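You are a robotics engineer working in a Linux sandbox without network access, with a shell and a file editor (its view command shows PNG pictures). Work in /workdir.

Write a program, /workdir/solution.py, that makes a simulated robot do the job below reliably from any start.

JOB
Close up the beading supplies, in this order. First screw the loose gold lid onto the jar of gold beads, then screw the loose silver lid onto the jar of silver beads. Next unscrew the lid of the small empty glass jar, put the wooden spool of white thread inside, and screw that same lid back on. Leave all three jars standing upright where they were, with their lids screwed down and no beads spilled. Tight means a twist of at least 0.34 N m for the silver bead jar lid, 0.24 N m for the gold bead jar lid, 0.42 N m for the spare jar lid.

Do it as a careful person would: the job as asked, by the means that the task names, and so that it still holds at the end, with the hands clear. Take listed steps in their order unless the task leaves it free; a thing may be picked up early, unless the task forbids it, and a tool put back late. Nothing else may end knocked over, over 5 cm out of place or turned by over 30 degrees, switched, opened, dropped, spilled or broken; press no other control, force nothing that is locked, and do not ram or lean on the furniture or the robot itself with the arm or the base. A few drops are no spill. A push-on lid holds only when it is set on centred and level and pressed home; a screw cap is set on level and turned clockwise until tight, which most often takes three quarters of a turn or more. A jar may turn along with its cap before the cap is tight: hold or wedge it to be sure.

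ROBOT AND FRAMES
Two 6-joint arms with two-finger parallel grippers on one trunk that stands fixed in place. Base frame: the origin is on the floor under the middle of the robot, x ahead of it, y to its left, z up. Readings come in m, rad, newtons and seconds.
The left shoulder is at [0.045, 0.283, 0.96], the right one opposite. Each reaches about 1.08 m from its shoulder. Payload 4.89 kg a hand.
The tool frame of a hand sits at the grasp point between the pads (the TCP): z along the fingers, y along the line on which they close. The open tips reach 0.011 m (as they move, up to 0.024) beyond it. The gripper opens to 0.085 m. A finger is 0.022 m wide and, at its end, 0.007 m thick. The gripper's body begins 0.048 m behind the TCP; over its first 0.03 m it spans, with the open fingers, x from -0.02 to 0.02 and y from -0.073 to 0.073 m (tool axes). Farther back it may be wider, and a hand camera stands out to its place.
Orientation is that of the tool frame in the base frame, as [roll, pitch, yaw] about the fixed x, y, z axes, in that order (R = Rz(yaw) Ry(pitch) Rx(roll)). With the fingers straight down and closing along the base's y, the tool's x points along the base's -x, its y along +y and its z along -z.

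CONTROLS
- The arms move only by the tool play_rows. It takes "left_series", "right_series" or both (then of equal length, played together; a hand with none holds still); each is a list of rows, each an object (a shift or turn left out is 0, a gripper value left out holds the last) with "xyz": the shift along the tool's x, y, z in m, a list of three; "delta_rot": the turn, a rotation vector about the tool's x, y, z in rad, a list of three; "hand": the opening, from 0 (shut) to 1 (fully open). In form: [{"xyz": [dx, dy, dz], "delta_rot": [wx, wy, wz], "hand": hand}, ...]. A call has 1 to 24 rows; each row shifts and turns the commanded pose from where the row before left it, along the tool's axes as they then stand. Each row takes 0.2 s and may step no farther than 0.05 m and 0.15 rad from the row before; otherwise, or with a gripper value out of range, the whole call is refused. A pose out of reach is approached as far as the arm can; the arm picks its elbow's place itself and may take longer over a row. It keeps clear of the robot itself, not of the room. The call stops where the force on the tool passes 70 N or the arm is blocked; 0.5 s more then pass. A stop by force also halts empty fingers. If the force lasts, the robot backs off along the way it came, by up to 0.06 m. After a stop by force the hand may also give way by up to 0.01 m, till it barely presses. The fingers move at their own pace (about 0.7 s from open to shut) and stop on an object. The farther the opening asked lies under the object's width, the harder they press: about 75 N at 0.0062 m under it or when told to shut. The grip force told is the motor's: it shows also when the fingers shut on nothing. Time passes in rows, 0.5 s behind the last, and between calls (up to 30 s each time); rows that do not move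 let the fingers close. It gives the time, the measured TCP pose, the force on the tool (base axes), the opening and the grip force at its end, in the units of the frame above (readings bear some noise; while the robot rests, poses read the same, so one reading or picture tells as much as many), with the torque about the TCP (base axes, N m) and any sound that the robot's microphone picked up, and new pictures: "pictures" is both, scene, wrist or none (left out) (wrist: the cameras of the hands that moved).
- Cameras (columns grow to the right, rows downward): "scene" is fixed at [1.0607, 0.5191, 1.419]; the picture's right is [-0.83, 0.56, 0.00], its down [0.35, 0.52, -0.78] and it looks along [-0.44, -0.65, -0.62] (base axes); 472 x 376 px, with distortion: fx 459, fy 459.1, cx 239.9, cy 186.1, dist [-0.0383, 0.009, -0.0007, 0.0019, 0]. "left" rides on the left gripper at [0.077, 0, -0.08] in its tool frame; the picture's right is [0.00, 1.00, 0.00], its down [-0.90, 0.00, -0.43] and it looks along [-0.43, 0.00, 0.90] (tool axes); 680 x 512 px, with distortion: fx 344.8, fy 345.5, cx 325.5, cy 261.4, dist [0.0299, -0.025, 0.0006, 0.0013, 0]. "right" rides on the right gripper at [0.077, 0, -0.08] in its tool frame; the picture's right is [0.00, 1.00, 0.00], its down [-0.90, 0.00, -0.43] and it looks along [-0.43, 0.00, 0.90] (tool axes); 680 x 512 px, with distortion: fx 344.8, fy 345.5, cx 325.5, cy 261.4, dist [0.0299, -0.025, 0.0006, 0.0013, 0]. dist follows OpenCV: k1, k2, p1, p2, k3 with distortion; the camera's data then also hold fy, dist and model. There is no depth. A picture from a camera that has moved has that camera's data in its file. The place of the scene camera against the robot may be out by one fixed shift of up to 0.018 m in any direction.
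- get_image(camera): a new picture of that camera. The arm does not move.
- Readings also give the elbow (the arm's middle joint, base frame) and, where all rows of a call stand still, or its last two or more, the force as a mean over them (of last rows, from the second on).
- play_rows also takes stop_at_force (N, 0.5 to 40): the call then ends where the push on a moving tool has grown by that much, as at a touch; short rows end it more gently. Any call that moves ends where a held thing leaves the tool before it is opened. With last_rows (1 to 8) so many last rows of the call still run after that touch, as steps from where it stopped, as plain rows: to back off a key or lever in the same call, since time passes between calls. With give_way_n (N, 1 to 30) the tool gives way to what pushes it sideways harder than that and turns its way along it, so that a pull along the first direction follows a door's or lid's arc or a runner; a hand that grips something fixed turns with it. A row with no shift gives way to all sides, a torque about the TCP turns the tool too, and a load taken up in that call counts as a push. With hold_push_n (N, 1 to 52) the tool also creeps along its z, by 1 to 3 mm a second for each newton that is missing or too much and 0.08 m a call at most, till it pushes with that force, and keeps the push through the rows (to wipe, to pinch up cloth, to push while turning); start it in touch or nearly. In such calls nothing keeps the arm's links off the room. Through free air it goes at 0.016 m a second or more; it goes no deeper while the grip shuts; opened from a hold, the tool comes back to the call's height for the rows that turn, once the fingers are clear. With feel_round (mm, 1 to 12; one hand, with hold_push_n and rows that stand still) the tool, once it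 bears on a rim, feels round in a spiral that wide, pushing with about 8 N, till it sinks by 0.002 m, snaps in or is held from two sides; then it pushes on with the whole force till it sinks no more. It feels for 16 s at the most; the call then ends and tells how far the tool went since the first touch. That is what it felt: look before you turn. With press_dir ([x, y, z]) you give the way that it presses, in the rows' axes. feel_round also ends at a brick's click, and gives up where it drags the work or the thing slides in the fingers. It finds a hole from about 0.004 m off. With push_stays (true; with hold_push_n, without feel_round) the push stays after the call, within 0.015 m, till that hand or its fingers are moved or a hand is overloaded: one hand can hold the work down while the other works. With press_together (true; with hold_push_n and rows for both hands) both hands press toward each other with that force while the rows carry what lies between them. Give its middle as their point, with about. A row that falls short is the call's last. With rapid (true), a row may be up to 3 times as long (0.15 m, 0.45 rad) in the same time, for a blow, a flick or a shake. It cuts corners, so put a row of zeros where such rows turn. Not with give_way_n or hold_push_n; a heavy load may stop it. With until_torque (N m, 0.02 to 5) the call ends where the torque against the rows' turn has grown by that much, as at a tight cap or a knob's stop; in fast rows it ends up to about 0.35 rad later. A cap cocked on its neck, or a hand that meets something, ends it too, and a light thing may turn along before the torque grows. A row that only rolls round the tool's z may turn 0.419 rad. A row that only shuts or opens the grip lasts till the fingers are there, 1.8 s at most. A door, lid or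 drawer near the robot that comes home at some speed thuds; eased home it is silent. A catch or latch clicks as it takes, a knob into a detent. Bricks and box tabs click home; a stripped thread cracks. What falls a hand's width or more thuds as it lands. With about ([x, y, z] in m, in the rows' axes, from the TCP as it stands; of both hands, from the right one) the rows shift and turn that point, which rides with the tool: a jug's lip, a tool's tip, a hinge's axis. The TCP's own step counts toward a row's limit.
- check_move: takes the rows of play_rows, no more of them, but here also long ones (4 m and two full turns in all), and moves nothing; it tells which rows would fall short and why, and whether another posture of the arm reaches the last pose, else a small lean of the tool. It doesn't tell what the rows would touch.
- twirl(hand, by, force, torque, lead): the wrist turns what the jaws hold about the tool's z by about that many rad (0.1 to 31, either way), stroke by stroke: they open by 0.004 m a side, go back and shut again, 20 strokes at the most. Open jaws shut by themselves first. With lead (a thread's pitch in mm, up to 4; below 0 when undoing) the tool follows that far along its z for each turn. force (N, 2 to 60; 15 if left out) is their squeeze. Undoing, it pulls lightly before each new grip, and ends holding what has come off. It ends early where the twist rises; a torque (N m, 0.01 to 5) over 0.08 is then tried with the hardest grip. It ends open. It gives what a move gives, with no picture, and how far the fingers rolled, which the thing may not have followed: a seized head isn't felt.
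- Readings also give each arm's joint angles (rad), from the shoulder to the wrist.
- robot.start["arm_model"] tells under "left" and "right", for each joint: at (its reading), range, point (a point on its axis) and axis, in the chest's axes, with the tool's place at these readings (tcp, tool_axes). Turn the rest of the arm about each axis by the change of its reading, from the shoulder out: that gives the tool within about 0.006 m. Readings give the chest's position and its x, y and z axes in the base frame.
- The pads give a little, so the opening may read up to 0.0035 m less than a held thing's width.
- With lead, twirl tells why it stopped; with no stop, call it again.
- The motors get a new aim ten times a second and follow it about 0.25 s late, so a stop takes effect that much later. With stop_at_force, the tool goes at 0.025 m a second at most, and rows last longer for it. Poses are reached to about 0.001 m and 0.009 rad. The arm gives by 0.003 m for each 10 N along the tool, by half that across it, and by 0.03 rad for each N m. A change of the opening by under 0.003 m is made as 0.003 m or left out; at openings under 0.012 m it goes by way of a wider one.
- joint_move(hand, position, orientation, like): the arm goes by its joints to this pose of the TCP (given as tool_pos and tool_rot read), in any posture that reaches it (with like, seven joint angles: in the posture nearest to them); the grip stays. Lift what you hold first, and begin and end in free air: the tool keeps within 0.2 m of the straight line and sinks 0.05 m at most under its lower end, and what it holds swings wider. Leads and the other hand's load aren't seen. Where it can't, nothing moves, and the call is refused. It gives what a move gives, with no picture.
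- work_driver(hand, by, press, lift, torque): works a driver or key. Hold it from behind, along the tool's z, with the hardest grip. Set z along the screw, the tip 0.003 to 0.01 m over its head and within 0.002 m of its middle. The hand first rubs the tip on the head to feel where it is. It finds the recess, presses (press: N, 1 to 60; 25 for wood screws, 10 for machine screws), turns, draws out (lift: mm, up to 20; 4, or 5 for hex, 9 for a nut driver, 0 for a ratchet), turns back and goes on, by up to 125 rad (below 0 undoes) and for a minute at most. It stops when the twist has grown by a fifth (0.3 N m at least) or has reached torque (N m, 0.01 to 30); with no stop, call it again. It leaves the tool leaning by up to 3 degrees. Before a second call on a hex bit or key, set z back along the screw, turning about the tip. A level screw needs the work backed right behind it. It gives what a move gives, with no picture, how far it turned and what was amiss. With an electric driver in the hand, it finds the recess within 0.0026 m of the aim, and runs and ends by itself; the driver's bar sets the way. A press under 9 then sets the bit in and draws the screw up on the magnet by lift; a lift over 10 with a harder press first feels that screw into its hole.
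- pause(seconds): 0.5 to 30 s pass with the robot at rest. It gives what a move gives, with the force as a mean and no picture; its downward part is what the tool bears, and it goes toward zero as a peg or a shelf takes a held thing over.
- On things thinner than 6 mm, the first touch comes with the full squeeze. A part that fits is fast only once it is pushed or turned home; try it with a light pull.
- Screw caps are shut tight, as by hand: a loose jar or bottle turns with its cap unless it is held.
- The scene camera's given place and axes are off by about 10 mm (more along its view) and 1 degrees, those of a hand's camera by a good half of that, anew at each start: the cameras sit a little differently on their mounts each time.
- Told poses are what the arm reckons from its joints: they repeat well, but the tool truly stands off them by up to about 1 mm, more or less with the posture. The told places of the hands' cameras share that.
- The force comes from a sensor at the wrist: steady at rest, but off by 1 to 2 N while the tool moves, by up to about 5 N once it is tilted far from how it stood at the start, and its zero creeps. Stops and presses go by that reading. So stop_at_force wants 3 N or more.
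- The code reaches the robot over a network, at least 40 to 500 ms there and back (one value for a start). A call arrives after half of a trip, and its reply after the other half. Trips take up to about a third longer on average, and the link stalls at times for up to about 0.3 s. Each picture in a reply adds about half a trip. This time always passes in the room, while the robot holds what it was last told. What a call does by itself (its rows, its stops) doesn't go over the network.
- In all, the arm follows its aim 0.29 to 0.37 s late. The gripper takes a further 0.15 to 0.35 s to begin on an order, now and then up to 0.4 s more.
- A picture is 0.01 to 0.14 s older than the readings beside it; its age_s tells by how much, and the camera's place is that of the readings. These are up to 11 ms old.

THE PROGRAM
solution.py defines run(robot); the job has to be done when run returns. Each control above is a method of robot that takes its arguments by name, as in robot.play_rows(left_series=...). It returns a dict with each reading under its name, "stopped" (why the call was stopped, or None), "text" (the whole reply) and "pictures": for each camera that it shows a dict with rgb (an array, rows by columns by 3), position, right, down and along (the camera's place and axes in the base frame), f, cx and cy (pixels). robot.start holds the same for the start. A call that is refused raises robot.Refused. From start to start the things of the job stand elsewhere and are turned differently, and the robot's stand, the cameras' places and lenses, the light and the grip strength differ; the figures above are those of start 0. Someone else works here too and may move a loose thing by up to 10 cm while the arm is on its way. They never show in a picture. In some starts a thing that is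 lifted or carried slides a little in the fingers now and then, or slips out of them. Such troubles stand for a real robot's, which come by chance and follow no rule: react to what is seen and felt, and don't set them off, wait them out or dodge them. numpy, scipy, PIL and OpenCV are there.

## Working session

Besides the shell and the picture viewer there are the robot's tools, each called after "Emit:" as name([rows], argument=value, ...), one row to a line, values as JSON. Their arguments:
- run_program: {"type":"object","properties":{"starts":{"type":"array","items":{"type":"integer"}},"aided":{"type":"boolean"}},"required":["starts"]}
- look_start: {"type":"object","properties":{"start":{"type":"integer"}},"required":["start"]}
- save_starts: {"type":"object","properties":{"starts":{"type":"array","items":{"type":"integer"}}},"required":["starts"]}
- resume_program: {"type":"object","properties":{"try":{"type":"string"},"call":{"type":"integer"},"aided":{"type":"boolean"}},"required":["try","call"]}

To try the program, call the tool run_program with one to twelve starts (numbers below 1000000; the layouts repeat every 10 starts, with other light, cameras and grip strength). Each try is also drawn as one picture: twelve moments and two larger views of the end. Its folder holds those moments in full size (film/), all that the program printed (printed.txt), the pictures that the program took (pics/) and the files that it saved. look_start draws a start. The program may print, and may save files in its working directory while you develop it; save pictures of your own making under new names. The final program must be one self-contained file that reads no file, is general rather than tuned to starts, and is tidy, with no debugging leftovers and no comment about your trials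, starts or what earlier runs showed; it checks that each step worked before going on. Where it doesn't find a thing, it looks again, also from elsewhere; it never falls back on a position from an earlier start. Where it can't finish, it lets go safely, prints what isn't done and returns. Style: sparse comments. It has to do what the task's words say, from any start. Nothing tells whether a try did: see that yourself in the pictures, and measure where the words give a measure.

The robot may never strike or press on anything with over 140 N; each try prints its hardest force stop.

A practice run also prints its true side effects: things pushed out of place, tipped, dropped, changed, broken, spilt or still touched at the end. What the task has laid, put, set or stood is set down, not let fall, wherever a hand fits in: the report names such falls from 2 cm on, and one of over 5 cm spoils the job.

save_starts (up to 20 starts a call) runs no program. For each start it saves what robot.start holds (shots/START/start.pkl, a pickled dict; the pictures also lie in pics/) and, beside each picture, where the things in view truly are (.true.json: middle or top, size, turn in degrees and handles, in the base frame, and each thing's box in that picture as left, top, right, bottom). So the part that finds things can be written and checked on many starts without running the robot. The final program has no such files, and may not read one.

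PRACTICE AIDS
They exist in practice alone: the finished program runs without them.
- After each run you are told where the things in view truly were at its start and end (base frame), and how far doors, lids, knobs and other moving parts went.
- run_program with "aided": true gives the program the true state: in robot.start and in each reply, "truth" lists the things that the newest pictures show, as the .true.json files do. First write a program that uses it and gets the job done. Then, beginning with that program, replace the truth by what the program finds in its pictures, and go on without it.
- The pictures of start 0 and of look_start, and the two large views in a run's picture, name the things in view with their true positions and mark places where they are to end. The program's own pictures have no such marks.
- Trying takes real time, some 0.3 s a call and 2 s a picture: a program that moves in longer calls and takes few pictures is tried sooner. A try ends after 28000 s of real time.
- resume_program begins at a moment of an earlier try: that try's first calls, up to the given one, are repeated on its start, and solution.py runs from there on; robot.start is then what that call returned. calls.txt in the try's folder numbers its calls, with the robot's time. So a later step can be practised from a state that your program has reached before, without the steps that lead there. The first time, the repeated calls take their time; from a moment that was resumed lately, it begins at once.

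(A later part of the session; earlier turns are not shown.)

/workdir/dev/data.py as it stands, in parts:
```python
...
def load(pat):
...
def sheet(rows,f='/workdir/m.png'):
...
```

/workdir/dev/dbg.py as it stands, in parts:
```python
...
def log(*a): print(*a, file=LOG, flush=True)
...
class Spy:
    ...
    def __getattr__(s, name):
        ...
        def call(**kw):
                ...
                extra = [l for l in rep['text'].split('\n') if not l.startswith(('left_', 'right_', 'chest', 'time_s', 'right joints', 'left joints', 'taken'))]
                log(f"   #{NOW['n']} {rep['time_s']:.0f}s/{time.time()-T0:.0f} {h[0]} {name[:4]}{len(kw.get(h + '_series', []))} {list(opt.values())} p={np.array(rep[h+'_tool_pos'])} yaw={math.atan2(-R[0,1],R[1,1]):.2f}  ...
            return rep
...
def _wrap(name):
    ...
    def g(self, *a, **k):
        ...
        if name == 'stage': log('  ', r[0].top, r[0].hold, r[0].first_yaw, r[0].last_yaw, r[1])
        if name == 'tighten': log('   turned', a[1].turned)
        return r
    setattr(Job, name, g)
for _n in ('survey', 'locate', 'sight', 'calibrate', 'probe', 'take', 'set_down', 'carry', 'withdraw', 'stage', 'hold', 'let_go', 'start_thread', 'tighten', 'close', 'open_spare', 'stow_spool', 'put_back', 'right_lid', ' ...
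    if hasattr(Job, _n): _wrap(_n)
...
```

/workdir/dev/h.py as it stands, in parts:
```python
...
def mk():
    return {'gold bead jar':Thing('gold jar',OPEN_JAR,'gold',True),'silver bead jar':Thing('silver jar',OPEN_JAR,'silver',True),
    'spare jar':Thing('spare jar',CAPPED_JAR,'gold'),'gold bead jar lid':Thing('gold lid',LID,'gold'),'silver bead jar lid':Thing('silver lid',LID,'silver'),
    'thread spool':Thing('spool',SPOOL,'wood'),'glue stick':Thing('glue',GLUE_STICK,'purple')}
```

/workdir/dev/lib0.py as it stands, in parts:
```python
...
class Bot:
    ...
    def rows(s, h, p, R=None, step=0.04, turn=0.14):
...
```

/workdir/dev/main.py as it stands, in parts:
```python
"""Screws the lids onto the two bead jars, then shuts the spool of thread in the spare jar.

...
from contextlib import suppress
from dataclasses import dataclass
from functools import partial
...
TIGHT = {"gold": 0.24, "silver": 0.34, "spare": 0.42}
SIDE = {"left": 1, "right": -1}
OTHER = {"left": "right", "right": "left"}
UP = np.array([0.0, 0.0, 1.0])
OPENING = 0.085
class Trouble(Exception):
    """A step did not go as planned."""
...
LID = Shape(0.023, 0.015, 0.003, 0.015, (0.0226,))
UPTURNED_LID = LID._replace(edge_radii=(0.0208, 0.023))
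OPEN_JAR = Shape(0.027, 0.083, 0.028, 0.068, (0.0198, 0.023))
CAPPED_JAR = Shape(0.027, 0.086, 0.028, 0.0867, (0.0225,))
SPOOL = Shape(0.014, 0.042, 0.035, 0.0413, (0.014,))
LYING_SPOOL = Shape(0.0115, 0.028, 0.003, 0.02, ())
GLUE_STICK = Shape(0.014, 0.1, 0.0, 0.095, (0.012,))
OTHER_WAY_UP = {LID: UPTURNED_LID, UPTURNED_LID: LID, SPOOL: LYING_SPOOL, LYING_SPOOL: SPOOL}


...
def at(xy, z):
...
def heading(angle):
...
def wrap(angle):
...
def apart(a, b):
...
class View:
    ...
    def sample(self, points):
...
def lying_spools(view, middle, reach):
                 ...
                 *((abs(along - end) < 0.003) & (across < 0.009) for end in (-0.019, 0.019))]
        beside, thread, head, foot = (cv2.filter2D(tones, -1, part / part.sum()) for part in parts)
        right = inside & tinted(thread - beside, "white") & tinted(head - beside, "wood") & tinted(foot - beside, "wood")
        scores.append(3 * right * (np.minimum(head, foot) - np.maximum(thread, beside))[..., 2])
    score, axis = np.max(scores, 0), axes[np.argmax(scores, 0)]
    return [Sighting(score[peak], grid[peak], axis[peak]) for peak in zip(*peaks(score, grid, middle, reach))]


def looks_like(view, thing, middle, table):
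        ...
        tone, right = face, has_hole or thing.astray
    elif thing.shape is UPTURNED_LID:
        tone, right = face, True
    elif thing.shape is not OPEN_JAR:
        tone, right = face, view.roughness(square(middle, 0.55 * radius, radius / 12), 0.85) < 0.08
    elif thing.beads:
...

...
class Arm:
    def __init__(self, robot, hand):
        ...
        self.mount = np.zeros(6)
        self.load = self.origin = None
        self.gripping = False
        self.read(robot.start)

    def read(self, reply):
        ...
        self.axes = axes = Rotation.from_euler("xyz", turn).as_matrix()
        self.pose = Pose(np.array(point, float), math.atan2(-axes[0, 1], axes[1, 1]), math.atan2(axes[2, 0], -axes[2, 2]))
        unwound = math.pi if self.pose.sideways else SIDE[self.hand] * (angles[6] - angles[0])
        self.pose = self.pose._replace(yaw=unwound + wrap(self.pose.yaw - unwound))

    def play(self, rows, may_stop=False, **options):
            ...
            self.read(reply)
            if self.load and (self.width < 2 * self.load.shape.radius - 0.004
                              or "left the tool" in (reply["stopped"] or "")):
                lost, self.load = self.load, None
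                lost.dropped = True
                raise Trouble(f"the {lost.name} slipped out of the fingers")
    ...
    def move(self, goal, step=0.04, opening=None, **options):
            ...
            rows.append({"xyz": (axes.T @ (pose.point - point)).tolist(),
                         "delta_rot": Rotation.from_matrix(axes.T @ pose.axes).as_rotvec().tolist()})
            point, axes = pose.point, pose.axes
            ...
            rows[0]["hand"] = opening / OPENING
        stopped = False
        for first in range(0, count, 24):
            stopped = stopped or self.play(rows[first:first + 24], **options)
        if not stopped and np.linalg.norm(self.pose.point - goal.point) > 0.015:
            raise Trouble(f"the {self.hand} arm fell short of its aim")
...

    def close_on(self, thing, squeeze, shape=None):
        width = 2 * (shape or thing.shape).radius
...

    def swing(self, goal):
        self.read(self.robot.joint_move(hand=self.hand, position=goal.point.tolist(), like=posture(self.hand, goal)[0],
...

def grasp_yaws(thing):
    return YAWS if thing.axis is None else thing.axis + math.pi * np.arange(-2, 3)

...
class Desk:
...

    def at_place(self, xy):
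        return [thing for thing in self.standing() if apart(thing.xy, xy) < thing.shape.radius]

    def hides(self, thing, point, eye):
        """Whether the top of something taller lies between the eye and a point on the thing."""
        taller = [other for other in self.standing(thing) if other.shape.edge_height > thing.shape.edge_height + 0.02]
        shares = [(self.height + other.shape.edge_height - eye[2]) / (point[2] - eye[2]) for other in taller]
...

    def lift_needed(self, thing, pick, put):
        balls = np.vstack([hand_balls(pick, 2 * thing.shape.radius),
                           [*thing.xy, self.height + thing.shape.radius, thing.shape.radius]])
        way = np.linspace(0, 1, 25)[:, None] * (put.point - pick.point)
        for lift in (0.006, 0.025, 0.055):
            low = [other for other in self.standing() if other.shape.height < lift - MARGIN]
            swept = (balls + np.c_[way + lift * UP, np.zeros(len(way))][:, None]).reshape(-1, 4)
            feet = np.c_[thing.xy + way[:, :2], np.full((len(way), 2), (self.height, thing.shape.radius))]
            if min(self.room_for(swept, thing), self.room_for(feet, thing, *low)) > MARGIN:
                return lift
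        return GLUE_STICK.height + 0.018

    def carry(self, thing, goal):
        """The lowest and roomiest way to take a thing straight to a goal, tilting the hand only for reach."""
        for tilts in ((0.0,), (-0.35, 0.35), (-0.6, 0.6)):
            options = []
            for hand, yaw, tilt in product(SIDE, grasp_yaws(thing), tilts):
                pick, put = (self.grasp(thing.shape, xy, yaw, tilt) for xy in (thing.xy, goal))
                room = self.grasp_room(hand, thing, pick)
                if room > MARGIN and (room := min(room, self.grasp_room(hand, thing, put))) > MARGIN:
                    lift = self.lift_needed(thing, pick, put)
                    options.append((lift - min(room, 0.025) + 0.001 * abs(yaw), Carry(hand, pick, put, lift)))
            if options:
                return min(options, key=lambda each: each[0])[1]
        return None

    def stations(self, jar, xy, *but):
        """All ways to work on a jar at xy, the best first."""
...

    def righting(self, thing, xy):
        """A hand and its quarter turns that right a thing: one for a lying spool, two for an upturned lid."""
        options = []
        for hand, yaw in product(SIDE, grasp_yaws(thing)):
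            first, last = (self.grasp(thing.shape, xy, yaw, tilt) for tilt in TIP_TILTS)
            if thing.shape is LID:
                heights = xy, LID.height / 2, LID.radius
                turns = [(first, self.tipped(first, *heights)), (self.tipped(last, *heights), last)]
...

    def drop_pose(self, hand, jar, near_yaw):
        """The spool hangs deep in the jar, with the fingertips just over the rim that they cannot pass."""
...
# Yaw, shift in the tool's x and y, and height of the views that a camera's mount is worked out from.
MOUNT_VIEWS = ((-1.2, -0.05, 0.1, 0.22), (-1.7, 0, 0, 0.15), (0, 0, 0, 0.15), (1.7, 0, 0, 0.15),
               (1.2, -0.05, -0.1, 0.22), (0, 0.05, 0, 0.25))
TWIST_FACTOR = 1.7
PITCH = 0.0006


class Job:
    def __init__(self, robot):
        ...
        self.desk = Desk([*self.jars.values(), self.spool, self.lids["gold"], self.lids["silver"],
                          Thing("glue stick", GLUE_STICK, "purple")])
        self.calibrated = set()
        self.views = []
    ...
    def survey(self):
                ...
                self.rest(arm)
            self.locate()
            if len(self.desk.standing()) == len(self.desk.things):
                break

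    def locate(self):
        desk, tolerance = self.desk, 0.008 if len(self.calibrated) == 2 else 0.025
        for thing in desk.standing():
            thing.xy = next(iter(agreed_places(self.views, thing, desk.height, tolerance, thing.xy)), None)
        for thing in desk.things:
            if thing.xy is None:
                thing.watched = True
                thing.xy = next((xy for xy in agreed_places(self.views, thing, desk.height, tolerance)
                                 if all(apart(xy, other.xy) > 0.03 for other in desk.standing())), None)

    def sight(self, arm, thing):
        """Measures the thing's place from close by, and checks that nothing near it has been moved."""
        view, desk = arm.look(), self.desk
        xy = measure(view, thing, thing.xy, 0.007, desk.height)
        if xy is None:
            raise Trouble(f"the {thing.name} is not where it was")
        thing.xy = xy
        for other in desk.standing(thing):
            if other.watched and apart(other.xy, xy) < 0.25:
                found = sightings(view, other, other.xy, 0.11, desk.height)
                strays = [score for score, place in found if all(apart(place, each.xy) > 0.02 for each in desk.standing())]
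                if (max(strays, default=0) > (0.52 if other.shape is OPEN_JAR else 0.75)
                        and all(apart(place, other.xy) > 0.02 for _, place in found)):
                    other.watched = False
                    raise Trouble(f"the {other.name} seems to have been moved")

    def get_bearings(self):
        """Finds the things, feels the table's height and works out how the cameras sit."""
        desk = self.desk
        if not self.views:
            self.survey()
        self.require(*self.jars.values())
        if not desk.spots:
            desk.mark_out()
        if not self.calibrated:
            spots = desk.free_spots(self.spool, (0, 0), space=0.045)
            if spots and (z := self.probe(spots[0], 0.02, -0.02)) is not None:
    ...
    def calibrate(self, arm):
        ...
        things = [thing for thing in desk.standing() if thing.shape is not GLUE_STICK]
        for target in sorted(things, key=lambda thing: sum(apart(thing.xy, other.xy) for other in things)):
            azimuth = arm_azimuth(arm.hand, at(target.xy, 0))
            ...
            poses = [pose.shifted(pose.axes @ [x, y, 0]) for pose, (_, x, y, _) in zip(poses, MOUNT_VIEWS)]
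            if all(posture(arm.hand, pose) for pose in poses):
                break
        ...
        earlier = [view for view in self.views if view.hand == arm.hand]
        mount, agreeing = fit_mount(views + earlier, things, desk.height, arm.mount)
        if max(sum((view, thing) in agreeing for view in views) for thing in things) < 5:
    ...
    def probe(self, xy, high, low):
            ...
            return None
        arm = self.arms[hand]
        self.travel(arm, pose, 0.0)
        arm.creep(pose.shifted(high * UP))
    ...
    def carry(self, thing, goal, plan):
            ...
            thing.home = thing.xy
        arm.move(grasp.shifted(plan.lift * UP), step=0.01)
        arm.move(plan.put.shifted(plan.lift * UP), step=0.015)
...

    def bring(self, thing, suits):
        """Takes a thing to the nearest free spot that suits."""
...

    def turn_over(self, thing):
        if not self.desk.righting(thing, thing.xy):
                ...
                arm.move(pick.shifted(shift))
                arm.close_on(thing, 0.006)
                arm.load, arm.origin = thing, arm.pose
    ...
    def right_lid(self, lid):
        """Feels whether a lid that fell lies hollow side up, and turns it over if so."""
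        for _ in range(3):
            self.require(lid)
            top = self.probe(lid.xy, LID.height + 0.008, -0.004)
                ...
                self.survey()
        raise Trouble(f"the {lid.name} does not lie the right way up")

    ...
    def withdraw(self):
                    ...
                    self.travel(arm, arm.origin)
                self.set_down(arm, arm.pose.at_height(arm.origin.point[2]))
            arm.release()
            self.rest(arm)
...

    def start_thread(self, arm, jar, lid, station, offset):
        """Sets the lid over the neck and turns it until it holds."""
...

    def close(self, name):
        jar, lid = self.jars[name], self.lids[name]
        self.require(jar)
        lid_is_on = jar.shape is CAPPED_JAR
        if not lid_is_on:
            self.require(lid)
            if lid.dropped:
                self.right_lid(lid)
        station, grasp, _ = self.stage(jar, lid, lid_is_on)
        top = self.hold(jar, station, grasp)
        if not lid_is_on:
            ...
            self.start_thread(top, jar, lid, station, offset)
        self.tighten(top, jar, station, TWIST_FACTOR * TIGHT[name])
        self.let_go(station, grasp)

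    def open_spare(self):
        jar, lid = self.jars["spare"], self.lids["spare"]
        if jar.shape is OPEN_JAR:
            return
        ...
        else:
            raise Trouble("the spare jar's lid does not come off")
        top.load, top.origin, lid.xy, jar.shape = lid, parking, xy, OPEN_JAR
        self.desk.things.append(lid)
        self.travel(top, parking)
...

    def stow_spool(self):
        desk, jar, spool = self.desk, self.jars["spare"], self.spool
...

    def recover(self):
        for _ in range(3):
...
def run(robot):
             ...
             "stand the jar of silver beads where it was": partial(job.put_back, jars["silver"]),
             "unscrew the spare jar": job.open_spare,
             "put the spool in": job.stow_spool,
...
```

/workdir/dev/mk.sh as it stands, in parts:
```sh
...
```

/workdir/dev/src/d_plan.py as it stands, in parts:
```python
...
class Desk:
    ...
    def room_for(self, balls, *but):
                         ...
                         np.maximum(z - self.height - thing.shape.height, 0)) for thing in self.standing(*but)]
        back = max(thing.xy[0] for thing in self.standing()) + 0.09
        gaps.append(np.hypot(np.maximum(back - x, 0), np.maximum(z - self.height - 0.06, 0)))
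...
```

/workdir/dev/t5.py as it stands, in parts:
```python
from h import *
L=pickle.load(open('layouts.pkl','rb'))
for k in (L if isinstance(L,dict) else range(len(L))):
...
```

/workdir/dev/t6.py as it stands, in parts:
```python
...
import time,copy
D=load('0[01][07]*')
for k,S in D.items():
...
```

```bash
cd /workdir/dev; python3 - <<'E'
def sub(f,a,b,n=1):
    s=open(f).read(); assert s.count(a)>=1,(f,a); open(f,'w').write(s.replace(a,b) if n==0 else s.replace(a,b,n))
def between(f,a,b,new):
    s=open(f).read(); i=s.index(a); j=s.index(b,i+1) if b else len(s); open(f,'w').write(s[:i]+new+s[j:])
A,B,C,D,E=('src/'+n+'.py' for n in ('a_things','b_see','c_arm','d_plan','e_job'))
sub(A,'OTHER_WAY_UP = {LID: UPTURNED_LID, UPTURNED_LID: LID, SPOOL: LYING_SPOOL, LYING_SPOOL: SPOOL}\n','')
sub(A,'import dataclass','import dataclass, replace')
sub(B,'''    elif thing.shape is UPTURNED_LID:
        tone, right = face, True
''','')
sub(B,'tone, right = face, view.roughness(','tone, right = face, thing.astray or view.roughness(')
between(B,'        beside, thread, head, foot','    score, axis = np.max','''        beside, thread, *ends = (cv2.filter2D(tones, -1, part / part.sum()) for part in parts)
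        lighter, yellower, redder = np.moveaxis(np.minimum(*ends) - thread, -1, 0)
        right = inside & tinted(thread - beside, "white") & tinted(ends - beside, "wood").all(0)
        scores.append(3 * redder * (right & (lighter < 0) & (yellower > redder)))
''')
# arm
sub(C,'''        self.load = self.origin = None
        self.gripping = False
''','''        self.load = self.origin = self.squeezed_to = None
''')
sub(C,'''        self.pose = Pose(np.array(point, float), math.atan2(-axes[0, 1], axes[1, 1]), math.atan2(axes[2, 0], -axes[2, 2]))
        unwound = math.pi if self.pose.sideways else SIDE[self.hand] * (angles[6] - angles[0])
        self.pose = self.pose._replace(yaw=unwound + wrap(self.pose.yaw - unwound))
''','''        pose = Pose(np.array(point, float), math.atan2(-axes[0, 1], axes[1, 1]), math.atan2(axes[2, 0], -axes[2, 2]))
        unwound = math.pi if pose.sideways else SIDE[self.hand] * (angles[6] - angles[0])
        self.pose = pose._replace(yaw=unwound + wrap(pose.yaw - unwound))
''')
sub(C,'''            if self.load and (self.width < 2 * self.load.shape.radius - 0.004
                              or "left the tool" in (reply["stopped"] or "")):''','''            if self.load and (self.width < self.squeezed_to + 0.0012 or "left the tool" in (reply["stopped"] or "")):''')
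sub(C,'lost.dropped = True','lost.astray = True')
sub(C,'''        stopped = False
        for first in range(0, count, 24):
            stopped = stopped or self.play(rows[first:first + 24], **options)
''','''        stopped = self.play(rows, **options)
''')
between(C,'    def close_on(','    def swing(','''    def close_on(self, thing, squeeze=0.006, shape=None):
        width = 2 * (shape or thing.shape).radius
        self.squeezed_to = width - squeeze
        self.grip(self.squeezed_to)
        if abs(self.width - width) > 0.0045:
            raise Trouble(f"the fingers did not close on the {thing.name}")

    def release(self, by=0.016):
        self.load = None
        if self.squeezed_to:
            self.grip(min(OPENING, self.width + by))
            self.squeezed_to = None

''')
# plan
sub(D,'''def grasp_yaws(thing):
    return YAWS if thing.axis is None else thing.axis + math.pi * np.arange(-2, 3)''','''def grasp_yaws(axis):
    return YAWS if axis is None else axis + math.pi * np.arange(-2, 2)''')
sub(D,'''        taller = [other for other in self.standing(thing) if other.shape.edge_height > thing.shape.edge_height + 0.02]''','''        taller = [other for other in self.standing() if other.shape.edge_height > thing.shape.edge_height + 0.025]''')
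between(D,'    def lift_needed(','    def stations(','''    def lift_needed(self, thing, pick, put):
        balls = np.vstack([hand_balls(pick, 2 * thing.shape.radius),
                           [*thing.xy, self.height + thing.shape.radius, thing.shape.radius]])
        way = np.linspace(0, 1, 25)[:, None] * (put.point - pick.point)
        for lift in (0.006, 0.025, 0.055) if pick.yaw == put.yaw else ():
            low = [other for other in self.standing() if other.shape.height < lift - MARGIN]
            swept = (balls + np.c_[way + lift * UP, np.zeros(len(way))][:, None]).reshape(-1, 4)
            feet = np.c_[thing.xy + way[:, :2], np.full((len(way), 2), (self.height, thing.shape.radius))]
            if min(self.room_for(swept, thing), self.room_for(feet, thing, *low)) > MARGIN:
                return lift
        return GLUE_STICK.height + 0.018

    def carry(self, thing, goal, turn=0.0):
        """The lowest and roomiest way to take a thing straight to a goal, tilting the hand only for reach."""
        for tilts in ((0.0,), (-0.35, 0.35), (-0.6, 0.6)):
            options = []
            for hand, yaw, tilt in product(SIDE, grasp_yaws(thing.axis), tilts):
                pick, put = self.grasp(thing.shape, thing.xy, yaw, tilt), self.grasp(thing.shape, goal, yaw + turn, tilt)
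                room = self.grasp_room(hand, thing, pick)
                if room > MARGIN and (room := min(room, self.grasp_room(hand, thing, put))) > MARGIN:
                    lift = self.lift_needed(thing, pick, put)
                    options.append((lift - min(room, 0.025) + 0.001 * abs(yaw), Carry(hand, pick, put, lift)))
            if options:
                return min(options, key=lambda each: each[0])[1]
        return None

''')
sub(D,'''    def righting(self, thing, xy):''','''    def righting(self, thing, xy, axis=None):''')
sub(D,'product(SIDE, grasp_yaws(thing))','product(SIDE, grasp_yaws(axis))')
sub(D,'            if thing.shape is LID:\n','            if axis is None:\n')
sub(D,'''    def drop_pose(''','''    def peering(self, jar):
        """A hand and its pose with the camera straight over a jar."""
        for yaw, hand in product(sorted(YAWS, key=abs), sorted(SIDE, key=lambda hand: apart(jar.xy, arm_base(hand)))):
            pose = Pose(at(jar.xy, self.height + 0.15) + 0.077 * heading(yaw), yaw)
            if posture(hand, pose):
                return hand, pose
        raise Trouble(f"there is no way to look into the {jar.name}")

    def drop_pose(''')
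# job
sub(E,'''MOUNT_VIEWS = ((-1.2, -0.05, 0.1, 0.22), (-1.7, 0, 0, 0.15), (0, 0, 0, 0.15), (1.7, 0, 0, 0.15),
               (1.2, -0.05, -0.1, 0.22), (0, 0.05, 0, 0.25))''','''MOUNT_VIEWS = ((-1.2, -0.05, -0.1, 0.22), (-1.7, 0, 0, 0.15), (0, 0, 0, 0.15), (1.7, 0, 0, 0.15),
               (1.2, -0.05, 0.1, 0.22), (0, 0.05, 0, 0.25))''')
between(E,'            self.locate()\n            if len(','    def get_bearings(','''            self.locate()
            if all(thing.xy is not None for thing in self.desk.things):
                return
        for jar, lid in zip(self.jars.values(), self.lids.values()):
            if lid.astray and lid.xy is None and lid in self.desk.things and self.find(jar, [CAPPED_JAR], jar.xy):
                self.desk.things.remove(lid)

    def find(self, thing, shapes, near=None):
        """Gives the thing the likeliest place and shape that the survey shows. Returns whether there is one."""
        tolerance = 0.008 if len(self.calibrated) == 2 else 0.025
        options = [(found, shape) for shape in shapes
                   for found in agreed_sightings(self.views, replace(thing, shape=shape), self.desk, tolerance, near)
                   if all(apart(found.point, other.xy) > 0.03 for other in self.desk.standing(thing))]
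        if options:
            found, thing.shape = max(options, key=lambda each: each[0].score)
            thing.xy, thing.axis = found.point[:2], found.axis
        return bool(options)

    def locate(self):
        for thing in self.desk.standing():
            if thing.astray or not self.find(thing, [thing.shape], thing.xy):
                thing.xy = None
        for thing in self.desk.things:
            if thing.xy is None:
                thing.watched = True
                may_lie = thing is self.spool and self.calibrated
                self.find(thing, [SPOOL, LYING_SPOOL] if may_lie else [thing.shape])

    def sight(self, arm, thing):
        """Measures the thing's place from close by, and checks that nothing near it has been moved."""
        view, desk = arm.look(), self.desk
        xy = measure(view, thing, thing.xy, 0.007, desk)
        if xy is None:
            raise Trouble(f"the {thing.name} is not where it was")
        thing.xy = xy
        for other in desk.standing(thing):
            if other.watched and apart(other.xy, xy) < 0.25:
                found = sightings(view, other, other.xy, 0.11, desk)
                elsewhere = [each.score for each in found if not desk.at_place(each.point, 0.02)]
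                if (max(elsewhere, default=0) > (0.52 if other.shape is OPEN_JAR else 0.75)
                        and all(apart(each.point, other.xy) > 0.02 for each in found)):
                    other.watched = False
                    raise Trouble(f"the {other.name} seems to have been moved")

''')
sub(D,'''    def at_place(self, xy):
        return [thing for thing in self.standing() if apart(thing.xy, xy) < thing.shape.radius]''','''    def at_place(self, xy, within=0.02):
        return [thing for thing in self.standing() if apart(thing.xy, xy) < within]''')
sub(E,'desk.at_place(each.point, 0.02)','desk.at_place(each.point)')
sub(D,'def at_place(self, xy, within=0.02)','def at_place(self, xy)'); sub(D,'apart(thing.xy, xy) < within]','apart(thing.xy, xy) < 0.02]')
between(E,'        for target in sorted(things','            if all(posture(','''        targets = sorted(things, key=lambda thing: sum(apart(thing.xy, other.xy) for other in things))
        for nearer, target in product((0.0, 0.03, 0.06), targets):
            azimuth = arm_azimuth(arm.hand, at(target.xy, 0))
            poses = [Pose(at(target.xy, desk.height + z), azimuth + yaw) for yaw, _, _, z in MOUNT_VIEWS]
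            poses = [pose.shifted(pose.axes @ [x, y, 0] - nearer * heading(azimuth))
                     for pose, (_, x, y, _) in zip(poses, MOUNT_VIEWS)]
''')
sub(E,'things, desk.height, arm.mount)','things, desk, arm.mount)')
sub(E,'''        arm.move(grasp.shifted(plan.lift * UP), step=0.01)''','''        arm.move(grasp.shifted(plan.lift * UP), step=0.01)''')
between(E,'    def bring(','        arm = self.arms[hand]\n        shift','''    def bring(self, thing, suits, turn=0.0):
        """Takes a thing to the nearest free spot that suits."""
        for xy in self.desk.free_spots(thing, thing.xy):
            if suits(xy) and (plan := self.desk.carry(thing, xy, turn)):
                return self.carry(thing, xy, plan)
        raise Trouble(f"there is no way to bring the {thing.name} within reach")

    def turn_over(self, thing):
        if not self.desk.righting(thing, thing.xy, thing.axis):
            axis, turn = (None, 0.0) if thing.axis is None else (math.pi / 2, math.pi / 2 - thing.axis)
            self.bring(thing, lambda xy: self.desk.righting(thing, xy, axis), turn)
            thing.axis = axis
        hand, turns = self.desk.righting(thing, thing.xy, thing.axis)
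''')
sub(E,'arm.close_on(thing, 0.006)','arm.close_on(thing)')
between(E,'        for _ in range(3):\n            self.require(lid)','        raise Trouble(f"the {lid.name} does not lie','''        for _ in range(4):
            self.require(lid)
            top = self.probe(lid.xy, LID.height + 0.008, -0.004)
            if top is None:
                self.bring(lid, lambda xy: self.desk.room_for(np.array([[*xy, self.desk.height, 0.08]]), lid) > 0)
            elif top > self.desk.height + 0.6 * LID.height:
                lid.shape, lid.astray = LID, False
                return
            else:
                lid.shape = UPTURNED_LID
                self.turn_over(lid)
                self.survey()
''')
sub(E,'''                self.set_down(arm, arm.pose.at_height(arm.origin.point[2]))
''','''                arm.touch(arm.origin.point[2] - 0.006)
''')
between(E,'    def close(self, name):','        top = self.hold(jar, station, grasp)','''    def close(self, name):
        jar, lid = self.jars[name], self.lids[name]
        if lid.astray:
            self.open(name)
        if lid.astray:
            self.right_lid(lid)
        lid_is_on = jar.shape is CAPPED_JAR
        self.require(jar, jar if lid_is_on else lid)
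        station, grasp, _ = self.stage(jar, lid, lid_is_on)
''')
sub(E,'''        self.tighten(top, jar, station, TWIST_FACTOR * TIGHT[name])
''','''        self.tighten(top, jar, station, TWIST_FACTOR * TIGHT[name])
        if jar.turned < LEAST_TURN:
            lid.astray = True
            raise Trouble(f"the {lid.name} binds too early")
''')
sub(E,'PITCH = 0.0006\n','LEAST_TURN = 2.5\nPITCH = 0.0006\n')
sub(E,'''    def open_spare(self):
        jar, lid = self.jars["spare"], self.lids["spare"]
''','''    def open(self, name):
        jar, lid = self.jars[name], self.lids[name]
''')
sub(E,'''raise Trouble("the spare jar's lid does not come off")
        top.load, top.origin, lid.xy, jar.shape = lid, parking, xy, OPEN_JAR
''','''raise Trouble(f"the {lid.name} does not come off")
        top.load, top.origin, jar.shape = lid, parking, OPEN_JAR
        lid.xy, lid.shape, lid.astray = xy, LID, False
''')
sub(E,'job.open_spare','partial(job.open, "spare")')
between(E,'    def stow_spool(self):','    def recover(','''    def holds_spool(self, jar):
        hand, pose = self.desk.peering(jar)
        arm = self.arms[hand]
        self.travel(arm, pose, OPENING)
        view = arm.look()
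        self.rest(arm)
        ground = view.typical(annulus(at(jar.xy, self.desk.height), 0.045, 0.1))
        inside, _ = view.sample(annulus(at(jar.xy, self.desk.height + SPOOL.height), 0.004, 0.018))
        return tinted(inside - ground, "wood").mean() > 0.05

    def lower_spool(self, jar, spool):
        def plan(xy):
            for hand in SIDE:
                grasp = self.desk.top_grasp(hand, spool, xy)
                if grasp and (drop := self.desk.drop_pose(hand, jar, grasp.yaw)):
                    return self.arms[hand], grasp, drop
            return None

        if not plan(spool.xy):
            self.bring(spool, plan)
        arm, grasp, drop = plan(spool.xy)
        self.take(arm, spool, grasp)
        self.travel(arm, drop)
        self.sight(arm, jar)
        drop = drop._replace(point=at(jar.xy, drop.point[2]))
        arm.move(drop.at_height(arm.pose.point[2]))
        arm.creep(drop)
        arm.release()
        spool.astray = True
        self.rest(arm)

    def stow_spool(self):
        jar, spool = self.jars["spare"], self.spool
        self.require(jar)
        if not (spool.astray and self.holds_spool(jar)):
            self.require(spool)
            if spool.shape is LYING_SPOOL:
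                self.turn_over(spool)
                spool.shape, spool.axis, spool.astray = SPOOL, None, True
            self.lower_spool(jar, spool)
            if not self.holds_spool(jar):
                raise Trouble("the spool is not in the jar")
        self.desk.things.remove(spool)

''')
sub('dbg.py',"'open_spare', 'stow_spool'","'open', 'stow_spool', 'holds_spool'")
sub('dbg.py',"        if name == 'tighten'","        if name == 'holds_spool': log('   holds', r)\n        if name == 'tighten'")
sub('dbg.py',"rep['stopped'] or '', extra","(rep['stopped'] or '')[:90].replace('the force on the tool changed by as much as was asked', 'FORCE').split('; the comm')[0], extra")
E
./mk.sh
cat > mock.py <<'E'
"""Kinematic dry run of the planner on given / random layouts."""
from h import *
import main, sys, time
class FakeRobot:
    class Refused(Exception): pass
    start=None
class MArm(Arm):
    def __init__(s,job,hand):
        s.job=job; s.hand=hand; s.mount=np.zeros(6); s.load=s.origin=s.squeezed_to=None
        s.pose=Pose(np.array([0.59,0.23*SIDE[hand],1.05])); s.width=0.085; s.torque=[0,0,0]
    axes=property(lambda s:s.pose.axes)
    def play(s,rows,may_stop=False,**o):
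        for r in rows:
            if 'hand' in r: s.width=r['hand']*OPENING
            if 'delta_rot' in r: s.pose=s.pose._replace(yaw=s.pose.yaw-r['delta_rot'][2])
        return False
    def move(s,goal,step=0.04,opening=None,**o):
        if opening is not None: s.width=opening
        job=s.job; other=job.arms[OTHER[s.hand]]; ob=arm_balls(other.hand,other.pose,other.width)
        for p in s.pose.way_to(goal,max(2,int(np.linalg.norm(goal.point-s.pose.point)/0.015),int(abs(goal.yaw-s.pose.yaw)/0.2)))[1:]:
            b=arm_balls(s.hand,p,s.width)
            if b is None: job.notes.add(f'reach:{job.ctx[-1]}'); job.bad.append((s.hand,p)); continue
            near=[t for t in job.desk.standing() if t is s.load or t in job.focus]
            g=job.desk.room_for(b,*near)
            if g<0: job.notes.add(f'hit:{job.ctx[-1]}:{g:.3f}'[:-1])
            if ob is not None and (g:=gap(b,ob))<0: job.notes.add(f'arms:{job.ctx[-1]}:{g:.3f}'[:-1])
        s.pose=goal; return False
    def touch(s,z): s.move(s.pose.at_height(z+0.005)); return True
    def close_on(s,thing,squeeze=0.006,shape=None): s.width=2*(shape or thing.shape).radius; s.squeezed_to=0.01
    def swing(s,goal): s.pose=goal
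    def look(s): return None
class MJob(Job):
    def __init__(s,lay):
        main.Arm=lambda robot,hand: MArm(s,hand)
        Job.__init__(s,FakeRobot()); s.notes=set(); s.bad=[]; s.ctx=['']; s.focus=[]; s.acts=[]
        for t,n in zip(s.desk.things,('gold bead jar','silver bead jar','spare jar','thread spool','gold bead jar lid','silver bead jar lid','glue stick')): t.xy=np.array(lay[n])
    def locate(s): pass
    def sight(s,a,t): pass
    def holds_spool(s,jar):
        h,p=s.desk.peering(jar); s.travel(s.arms[h],p,OPENING); s.rest(s.arms[h]); return s.spool.astray and s.inside
    inside=True
    def calibrate(s,arm):
        main.fit_mount=lambda views,things,*a:(np.zeros(6),[(None,t) for t in things]); s.views=[]; Job.calibrate(s,arm)
    def is_fast(s,arm): return arm.load is not None
    def tighten(s,arm,jar,st,tw): s.regrip(arm,jar,st.first_yaw); arm.move(arm.pose._replace(yaw=st.last_yaw)); jar.turned=5
    def probe(s,xy,*a):
        r=Job.probe(s,xy,*a); return r and 0.75
    def carry(s,t,goal,plan):
        s.acts.append(f"{t.name.replace('jar of ','').replace(' ','_')}:{apart(t.xy,goal)*100:.0f}/{plan.lift*1000:.0f}"+(f'/t{plan.pick.tilt}' if plan.pick.tilt else '')); Job.carry(s,t,goal,plan)
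def ctx(name):
    f=getattr(MJob,name)
    def g(s,*a,**k):
        s.ctx.append(name); old=s.focus
        s.focus=old+[x for x in a if isinstance(x,Thing)]+([s.jars[a[0]],s.lids[a[0]]] if name in('close','open') else [])
        try: return f(s,*a,**k)
        finally: s.ctx.pop(); s.focus=old
    setattr(MJob,name,g)
for n in ('survey','calibrate','probe','carry','hold','let_go','close','open','lower_spool','holds_spool','turn_over','take','start_thread'): ctx(n)
def dry(lay):
    j=MJob(lay); J=j.jars
    try:
        j.get_bearings()
        for n in ('gold','silver'): j.close(n); j.put_back(J[n])
        j.open('spare'); j.stow_spool(); j.close('spare'); j.put_back(J['spare']); r='ok'
    except Trouble as e: r='FAIL '+str(e)
    return r,j
def random_layout(rng):
    L=pickle.load(open('layouts.pkl','rb')); base=L[rng.integers(10)]
    d=np.array([rng.choice([0,0,rng.uniform(-0.06,0.01)]),rng.uniform(-0.03,0.03)])
    lay={n:base[n]+d for n in ('spare jar','glue stick','gold bead jar lid','silver bead jar lid')}
    x0,y0=lay['spare jar']
    for n in ('gold bead jar','silver bead jar','thread spool'):
        while True:
            xy=np.array([rng.uniform(0.69,min(0.9,x0+0.13)),y0+(rng.uniform(-0.52,-0.08) if 'jar' in n else rng.uniform(-0.25,0.12))])
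            if all(apart(xy,o)>(0.075 if 'jar' in n else 0.06) for o in lay.values()): lay[n]=xy; break
    return lay
if __name__=='__main__':
    L=pickle.load(open('layouts.pkl','rb'))
    for k in range(int(sys.argv[1]),int(sys.argv[2])):
        lay=L[k] if k<10 else random_layout(np.random.default_rng(k))
        t=time.time(); r,j=dry(lay); print(k,r,f'{time.time()-t:.0f}s',' '.join(j.acts),sorted(j.notes),flush=True)
E
python3 - <<'E'
import pickle,numpy as np
L=pickle.load(open('/workdir/dev/layouts.pkl','rb'))
for k in range(10): print(k,[ (n[:6],v.tolist()) for n,v in L[k].items() if 'lid' not in n and 'glue' not in n])
E
python3 mock.py 0 10
```

```text
1184 main.py
0 [('gold b', [0.706, -0.158]), ('silver', [0.887, -0.289]), ('spare ', [0.8, 0.218]), ('thread', [0.72, 0.099])]
1 [('gold b', [0.858, 0.019]), ('silver', [0.776, -0.171]), ('spare ', [0.8, 0.203]), ('thread', [0.723, -0.021])]
2 [('gold b', [0.701, -0.047]), ('silver', [0.702, -0.493]), ('spare ', [0.8, 0.083]), ('thread', [0.856, -0.048])]
3 [('gold b', [0.828, -0.037]), ('silver', [0.749, 0.09]), ('spare ', [0.8, 0.289]), ('thread', [0.854, 0.38])]
4 [('gold b', [0.859, 0.104]), ('silver', [0.845, -0.114]), ('spare ', [0.8, 0.208]), ('thread', [0.897, 0.265])]
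5 [('gold b', [0.734, 0.088]), ('silver', [0.793, -0.358]), ('spare ', [0.8, 0.283]), ('thread', [0.859, 0.361])]
6 [('gold b', [0.891, -0.199]), ('silver', [0.857, -0.4]), ('spare ', [0.8, 0.018]), ('thread', [0.747, -0.095])]
7 [('gold b', [0.837, -0.115]), ('silver', [0.714, 0.076]), ('spare ', [0.719, 0.25]), ('thread', [0.781, 0.22])]
8 [('gold b', [0.883, -0.01]), ('silver', [0.774, -0.02]), ('spare ', [0.8, 0.183]), ('thread', [0.696, 0.274])]
9 [('gold b', [0.672, -0.086]), ('silver', [0.833, -0.122]), ('spare ', [0.75, 0.306]), ('thread', [0.682, 0.102])]
0 ok 1s silver_beads:12/6 silver_beads:12/6 []
1 ok 2s gold_beads:4/6/t-0.35 gold_beads:4/6/t-0.35 []
2 ok 3s silver_beads:14/25 silver_beads:14/6 spool:5/6 []
3 ok 1s gold_lid:12/6 ['reach:let_go']
4 ok 6s gold_lid:22/6 []
5 ok 3s silver_beads:6/6 silver_lid:5/6 silver_beads:6/6 []
6 ok 2s gold_beads:7/6 gold_beads:7/6 silver_beads:12/6 silver_beads:12/6 ['reach:let_go']
7 ok 3s gold_lid:8/6 []
8 FAIL there is no way to put the jar of gold beads back 1s gold_beads:11/6/t0.35 []
9 ok 1s  ['hit:probe:-0.00', 'hit:probe:-0.01']
```

```bash
cd /workdir/dev; python3 - <<'E'
def sub(f,a,b,n=1):
    s=open(f).read(); assert s.count(a)>=1,(f,a); open(f,'w').write(s.replace(a,b) if n==0 else s.replace(a,b,n))
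D='src/d_plan.py'
sub(D,"back = max(thing.xy[0] for thing in self.standing()) + 0.09","back = max(xy[0] for thing in self.standing() for xy in (thing.xy, thing.home) if xy is not None) + 0.09")
sub('mock.py',"g=job.desk.room_for(b,*near)","g=job.desk.room_for(b,*near)\n            if g<0: job.bad.append(('hit',s.hand,p))")
E
cat > t9.py <<'E'
from mock import *
L=pickle.load(open('layouts.pkl','rb'))
for k in (3,6,8,9):
    r,j=dry(L[k]); print(k,r,j.notes,j.bad[:1],j.bad[-1:],len(j.bad))
E
python3 t9.py; (python3 mock.py 10 50 > m1.txt &  python3 mock.py 50 90 > m2.txt; wait; cat m1.txt m2.txt | grep -v "ok.*\[\]$"; cat m1.txt m2.txt | grep -c "/118")
```

```text
3 ok {'reach:let_go'} [('right', Pose(point=array([0.7934, 0.2822, 0.8841]), yaw=np.float64(3.941592653589793), tilt=np.float64(1.31)))] [('right', Pose(point=array([0.7934, 0.2822, 0.8991]), yaw=np.float64(3.941592653589793), tilt=np.float64(1.31)))] 4
6 ok {'reach:let_go'} [('left', Pose(point=array([ 0.7611, -0.3145,  0.869 ]), yaw=np.float64(2.2415926535897928), tilt=np.float64(1.31)))] [('left', Pose(point=array([ 0.7611, -0.3145,  0.8991]), yaw=np.float64(2.2415926535897928), tilt=np.float64(1.31)))] 3
8 ok set() [] [] 0
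9 ok {'hit:probe:-0.01', 'hit:probe:-0.00'} [('hit', 'left', Pose(point=array([0.672 , 0.086 , 0.8101]), yaw=np.float64(3.1086244689504383e-15), tilt=np.float64(0.0)))] [('hit', 'left', Pose(point=array([0.672 , 0.086 , 0.8087]), yaw=np.float64(3.1086244689504383e-15), tilt=np.float64(0.0)))] 7
11 ok 9s gold_beads:6/6 gold_lid:13/6 gold_beads:6/6 spare_jar:6/6 spare_jar:6/6 ['reach:let_go']
13 ok 9s gold_beads:4/6/t-0.35 gold_lid:4/6 gold_beads:4/6/t-0.35 spool:4/6/t-0.35 ['reach:let_go']
15 ok 7s silver_lid:38/118 ['reach:let_go']
16 ok 3s silver_beads:4/6 silver_beads:4/6 ['reach:let_go']
18 FAIL there is no room round the spare jar 4s spare_jar:5/6 []
21 ok 14s gold_beads:7/6/t-0.35 gold_beads:7/6/t-0.35 silver_lid:8/6 spare_jar:22/6 spare_jar:22/6 ['arms:hold:-0.00', 'arms:let_go:-0.00']
23 ok 7s gold_beads:2/6 gold_lid:25/6 gold_beads:2/6 ['reach:let_go']
24 ok 3s gold_beads:11/6 gold_beads:11/6 ['reach:let_go']
25 ok 2s gold_lid:2/6 spare_jar:12/6 spare_jar:12/6 ['reach:let_go']
26 ok 1s spare_jar:8/6 spare_jar:8/6 ['reach:let_go']
27 ok 2s silver_beads:7/6 silver_beads:7/6 spool:1/6/t-0.35 ['reach:let_go']
28 ok 1s silver_beads:8/6 silver_beads:8/6 ['reach:let_go']
31 ok 6s silver_lid:10/6 spare_jar:5/6 spare_jar:5/6 ['reach:let_go']
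35 ok 14s gold_beads:4/6 gold_lid:15/6 gold_beads:4/6 silver_beads:8/6/t-0.35 silver_beads:8/6/t-0.35 ['arms:hold:-0.00', 'arms:let_go:-0.00', 'reach:let_go']
36 ok 2s spare_jar:6/6 spare_jar:6/6 ['reach:let_go']
37 ok 5s gold_lid:5/6 silver_lid:52/55/t-0.35 ['hit:probe:-0.00', 'hit:probe:-0.01']
39 ok 11s gold_lid:10/6 silver_lid:12/6 spare_jar:3/6 spare_jar:3/6 ['reach:let_go']
41 ok 2s silver_beads:7/6 silver_beads:7/6 spool:3/6/t-0.35 ['reach:let_go']
42 ok 10s gold_lid:15/6 silver_beads:8/6/t-0.35 silver_beads:8/6/t-0.35 ['arms:let_go:-0.00', 'reach:let_go']
46 ok 10s gold_lid:14/6 ['reach:let_go']
53 ok 23s gold_lid:25/6 silver_lid:22/6 ['arms:let_go:-0.00', 'arms:let_go:-0.01', 'reach:let_go']
55 ok 1s  ['arms:let_go:-0.00', 'reach:let_go']
58 ok 3s spare_jar:24/6 spare_jar:24/6 ['hit:probe:-0.00', 'hit:probe:-0.01']
59 ok 10s gold_lid:12/6 silver_beads:7/6 silver_beads:7/6 ['reach:let_go']
60 ok 21s gold_beads:9/6/t0.35 gold_beads:9/6/t0.35 silver_lid:34/6 spare_jar:10/6 spare_jar:10/6 ['reach:let_go']
62 ok 1s silver_beads:5/6/t-0.35 silver_beads:5/6/t-0.35 ['reach:let_go']
65 FAIL there is no room round the spare jar 2s spare_jar:5/6 ['hit:probe:-0.00', 'hit:probe:-0.01']
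68 ok 2s gold_beads:6/6 gold_beads:6/6 ['reach:let_go']
69 FAIL there is no room round the spare jar 7s gold_lid:8/6 silver_lid:40/6 []
70 ok 2s gold_beads:1/6 gold_beads:1/6 silver_beads:9/6 silver_beads:9/6 ['reach:let_go']
76 FAIL there is no way to bring the gold lid within reach 4s  []
77 FAIL there is no room round the spare jar 4s gold_lid:7/6 silver_lid:46/118 ['hit:probe:-0.00', 'hit:probe:-0.01']
81 ok 1s spare_jar:4/6 spare_jar:4/6 ['reach:let_go']
84 FAIL there is no place to work on the jar of gold beads 1s  []
85 ok 2s gold_lid:14/6 ['arms:hold:-0.00']
87 ok 4s gold_beads:19/25 gold_beads:19/6 ['arms:let_go:-0.00']
88 ok 1s gold_lid:5/6 spare_jar:2/6 spare_jar:2/6 ['reach:let_go']
8
```

```bash
cd /workdir/dev; cat > t9.py <<'E'
from mock import *
for k in (18,65,69,76,77,84):
    lay=random_layout(np.random.default_rng(k)); r,j=dry(lay); d=j.desk
    print(k,r,j.acts,{t.name.replace('jar of ',''):np.round(t.xy,2).tolist() for t in d.things})
    n='spare' if 'spare' in r else 'gold'; jar=j.jars[n]; lid=j.lids[n]
    st=d.stations(jar,jar.xy,lid); print('   ',[(s.top,round(s.hold.yaw,1),round(s.first_yaw,1),round(s.last_yaw,1)) for s in st])
    for s in st[:2]:
        oj=d.above(d.lid_pose(jar.xy,s.first_yaw),lid); print('   over', d.room(s.top,[oj],0.064,avoid=s.balls), d.room(s.top,rest_pose(s.top).way_to(oj,12),0.064,avoid=s.balls))
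    print('    spots with stations', [len(d.stations(jar,xy,lid)) for xy in d.free_spots(jar,jar.xy)[:40]], [bool(d.carry(jar,xy)) for xy in d.free_spots(jar,jar.xy)[:3]])
E
python3 t9.py
```

```text
18 FAIL there is no room round the spare jar ['spare_jar:5/6'] {'gold beads': [0.71, 0.08], 'silver beads': [0.81, -0.07], 'spare jar': [0.77, 0.21], 'spool': [0.81, 0.1], 'glue stick': [0.77, 0.29]}
    [('left', np.float64(3.2), np.float64(-2.3), -3.1), ('left', np.float64(3.3), np.float64(-2.2), -3.1), ('left', np.float64(3.4), np.float64(-2.1), -3.1)]
   over 0.02500122072931662 0.02500122072931662
   over 0.02500122072931662 0.02500122072931662
    spots with stations [3, 4, 1, 2, 2, 0, 5, 0, 2, 4, 6, 0, 0, 0, 1, 0, 7, 1, 6, 8, 0, 0, 14, 11, 0, 7, 0, 11, 16, 20, 22, 23, 25, 26, 26, 26, 27, 24, 26, 27] [True, True, True]
65 FAIL there is no room round the spare jar ['spare_jar:5/6'] {'gold beads': [0.74, 0.09], 'silver beads': [0.81, -0.2], 'spare jar': [0.78, 0.24], 'spool': [0.7, -0.0], 'glue stick': [0.77, 0.32]}
    [('left', np.float64(3.4), np.float64(-2.1), -3.0), ('left', np.float64(3.3), np.float64(-2.2), -3.0), ('left', np.float64(3.5), np.float64(-2.0), -3.0)]
   over 0.025001220729316632 0.025001220729316632
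   over 0.02500122072931659 0.02500122072931659
    spots with stations [3, 5, 2, 2, 3, 1, 7, 0, 1, 6, 2, 0, 0, 2, 4, 0, 8, 0, 7, 10, 0, 0, 7, 1, 0, 11, 9, 13, 0, 4, 8, 12, 0, 20, 12, 0, 0, 10, 8, 1] [True, True, True]
69 FAIL there is no room round the spare jar ['gold_lid:8/6', 'silver_lid:40/6'] {'gold beads': [0.84, -0.07], 'silver beads': [0.83, 0.07], 'spare jar': [0.8, 0.24], 'spool': [0.84, 0.35], 'glue stick': [0.77, 0.36]}
    [('left', np.float64(4.0), np.float64(-1.5), np.float64(-2.9)), ('left', np.float64(3.9), np.float64(-1.6), -3.0), ('left', np.float64(3.8), np.float64(-1.7), -3.0), ('left', np.float64(3.7), np.float64(-1.8), -3.0), ('left', np.float64(3.6), np.float64(-1.9), -3.0), ('left', np.float64(4.1), np.float64(-1.4), np.float64(-2.8)), ('left', np.float64(3.5), np.float64(-2.0), -3.0), ('left', np.float64(3.4), np.float64(-2.1), -3.0), ('left', np.float64(4.2), np.float64(-1.3), np.float64(-2.7))]
   over 0.025001220729316577 0.02500122072931655
   over 0.025001220729316535 0.025001220729316508
    spots with stations [10, 9, 10, 8, 8, 6, 11, 5, 13, 6, 10, 1, 10, 7, 6, 2, 12, 5, 13, 0, 8, 14, 2, 12, 0, 9, 6, 14, 3, 10, 11, 4, 15, 1, 8, 5, 12, 1, 14, 0] [True, True, True]
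76 FAIL there is no way to bring the gold lid within reach [] {'gold beads': [0.84, -0.19], 'silver beads': [0.89, -0.13], 'spare jar': [0.81, 0.29], 'spool': [0.76, 0.11], 'gold lid': [0.76, -0.01], 'silver lid': [0.76, -0.21], 'glue stick': [0.78, 0.41]}
    [('right', np.float64(2.9), 3.1, np.float64(2.2)), ('right', np.float64(2.8), 3.1, np.float64(2.1)), ('right', np.float64(2.7), 3.1, np.float64(2.0)), ('right', np.float64(2.6), 3.1, np.float64(1.9))]
   over 0.04535746840234915 0.029295284713479898
   over 0.042545746191712884 0.02877539442512736
    spots with stations [5, 1, 6, 1, 0, 2, 0, 0, 0, 15, 0, 17, 15, 16, 14, 14, 32, 29, 14, 31, 12, 11, 11, 0, 0, 0, 7, 0, 0, 0, 13, 0, 0, 0, 12, 0, 0, 0, 10, 9] [True, True, True]
77 FAIL there is no room round the spare jar ['gold_lid:7/6', 'silver_lid:46/118'] {'gold beads': [0.76, -0.18], 'silver beads': [0.77, 0.04], 'spare jar': [0.78, 0.2], 'spool': [0.71, 0.09], 'glue stick': [0.75, 0.32]}
    [('left', np.float64(3.2), np.float64(-2.3), -3.1), ('left', np.float64(3.3), np.float64(-2.2), -3.1)]
   over 0.02500122072931662 0.02500122072931662
   over 0.025001220729316605 0.025001220729316605
    spots with stations [3, 2, 1, 5, 1, 5, 4, 3, 5, 0, 7, 0, 6, 5, 0, 8, 4, 7, 0, 0, 4, 0, 11, 7, 6, 9, 13, 12, 0, 12, 21, 26, 10, 4, 16, 21, 25, 11, 6, 16] [True, True, True]
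84 FAIL there is no place to work on the jar of gold beads [] {'gold beads': [0.88, -0.39], 'silver beads': [0.84, -0.2], 'spare jar': [0.8, 0.03], 'spool': [0.75, -0.11], 'gold lid': [0.75, -0.27], 'silver lid': [0.75, -0.47], 'glue stick': [0.77, 0.15]}
    []
    spots with stations [0, 0, 0, 0, 0, 0, 0, 0, 0, 0, 0, 0, 0, 0, 0, 0, 0, 0, 0, 0, 0, 0, 0, 0, 0, 0, 0, 0, 0, 0, 0, 0, 0, 0, 0, 0, 0, 0, 0, 0] [True, True, True]
```

```bash
cd /workdir/dev; cat > t4.py <<'E'
from h import *
D=load('0[01][07]*')
ims=[]
for k in ('010_start47','007_start26','007_start22','010_start43'):
    S=D[k]; xs=np.arange(1.1,0.45,-0.002); ys=np.arange(0.85,-0.85,-0.002)
    G=np.stack(np.meshgrid(xs,ys,[0.75],indexing='ij'),-1)[:,:,0]
    best=np.full(G.shape[:2],9.); out=np.zeros(G.shape,np.uint8)
    for p in S[:8]:
        v=View(p['cam'],p,np.zeros(6)); px=v.project(G).astype(np.float32); _,ins=v.sample(G)
        d=np.where(ins,np.hypot(*(G[...,:2]-v.eye[:2]).transpose(2,0,1)),99)
        m=d<best; out[m]=cv2.remap(p['rgb'],px,None,cv2.INTER_LINEAR)[m]; best=np.minimum(best,d)
    out=np.clip(out*1.5,0,255).astype(np.uint8)
    for x in (0.6,0.7,0.8,0.9): cv2.putText(out,str(x),(0,int((1.1-x)/0.002)+4),0,0.4,(255,255,255))
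    for y in (-0.6,-0.3,0,0.3,0.6): cv2.putText(out,str(y),(int((0.85-y)/0.002)-8,320),0,0.4,(255,255,255))
    ims.append(out)
sheet([ims[:2],ims[2:]])
E
python3 t4.py
```

```text
(no output)
```

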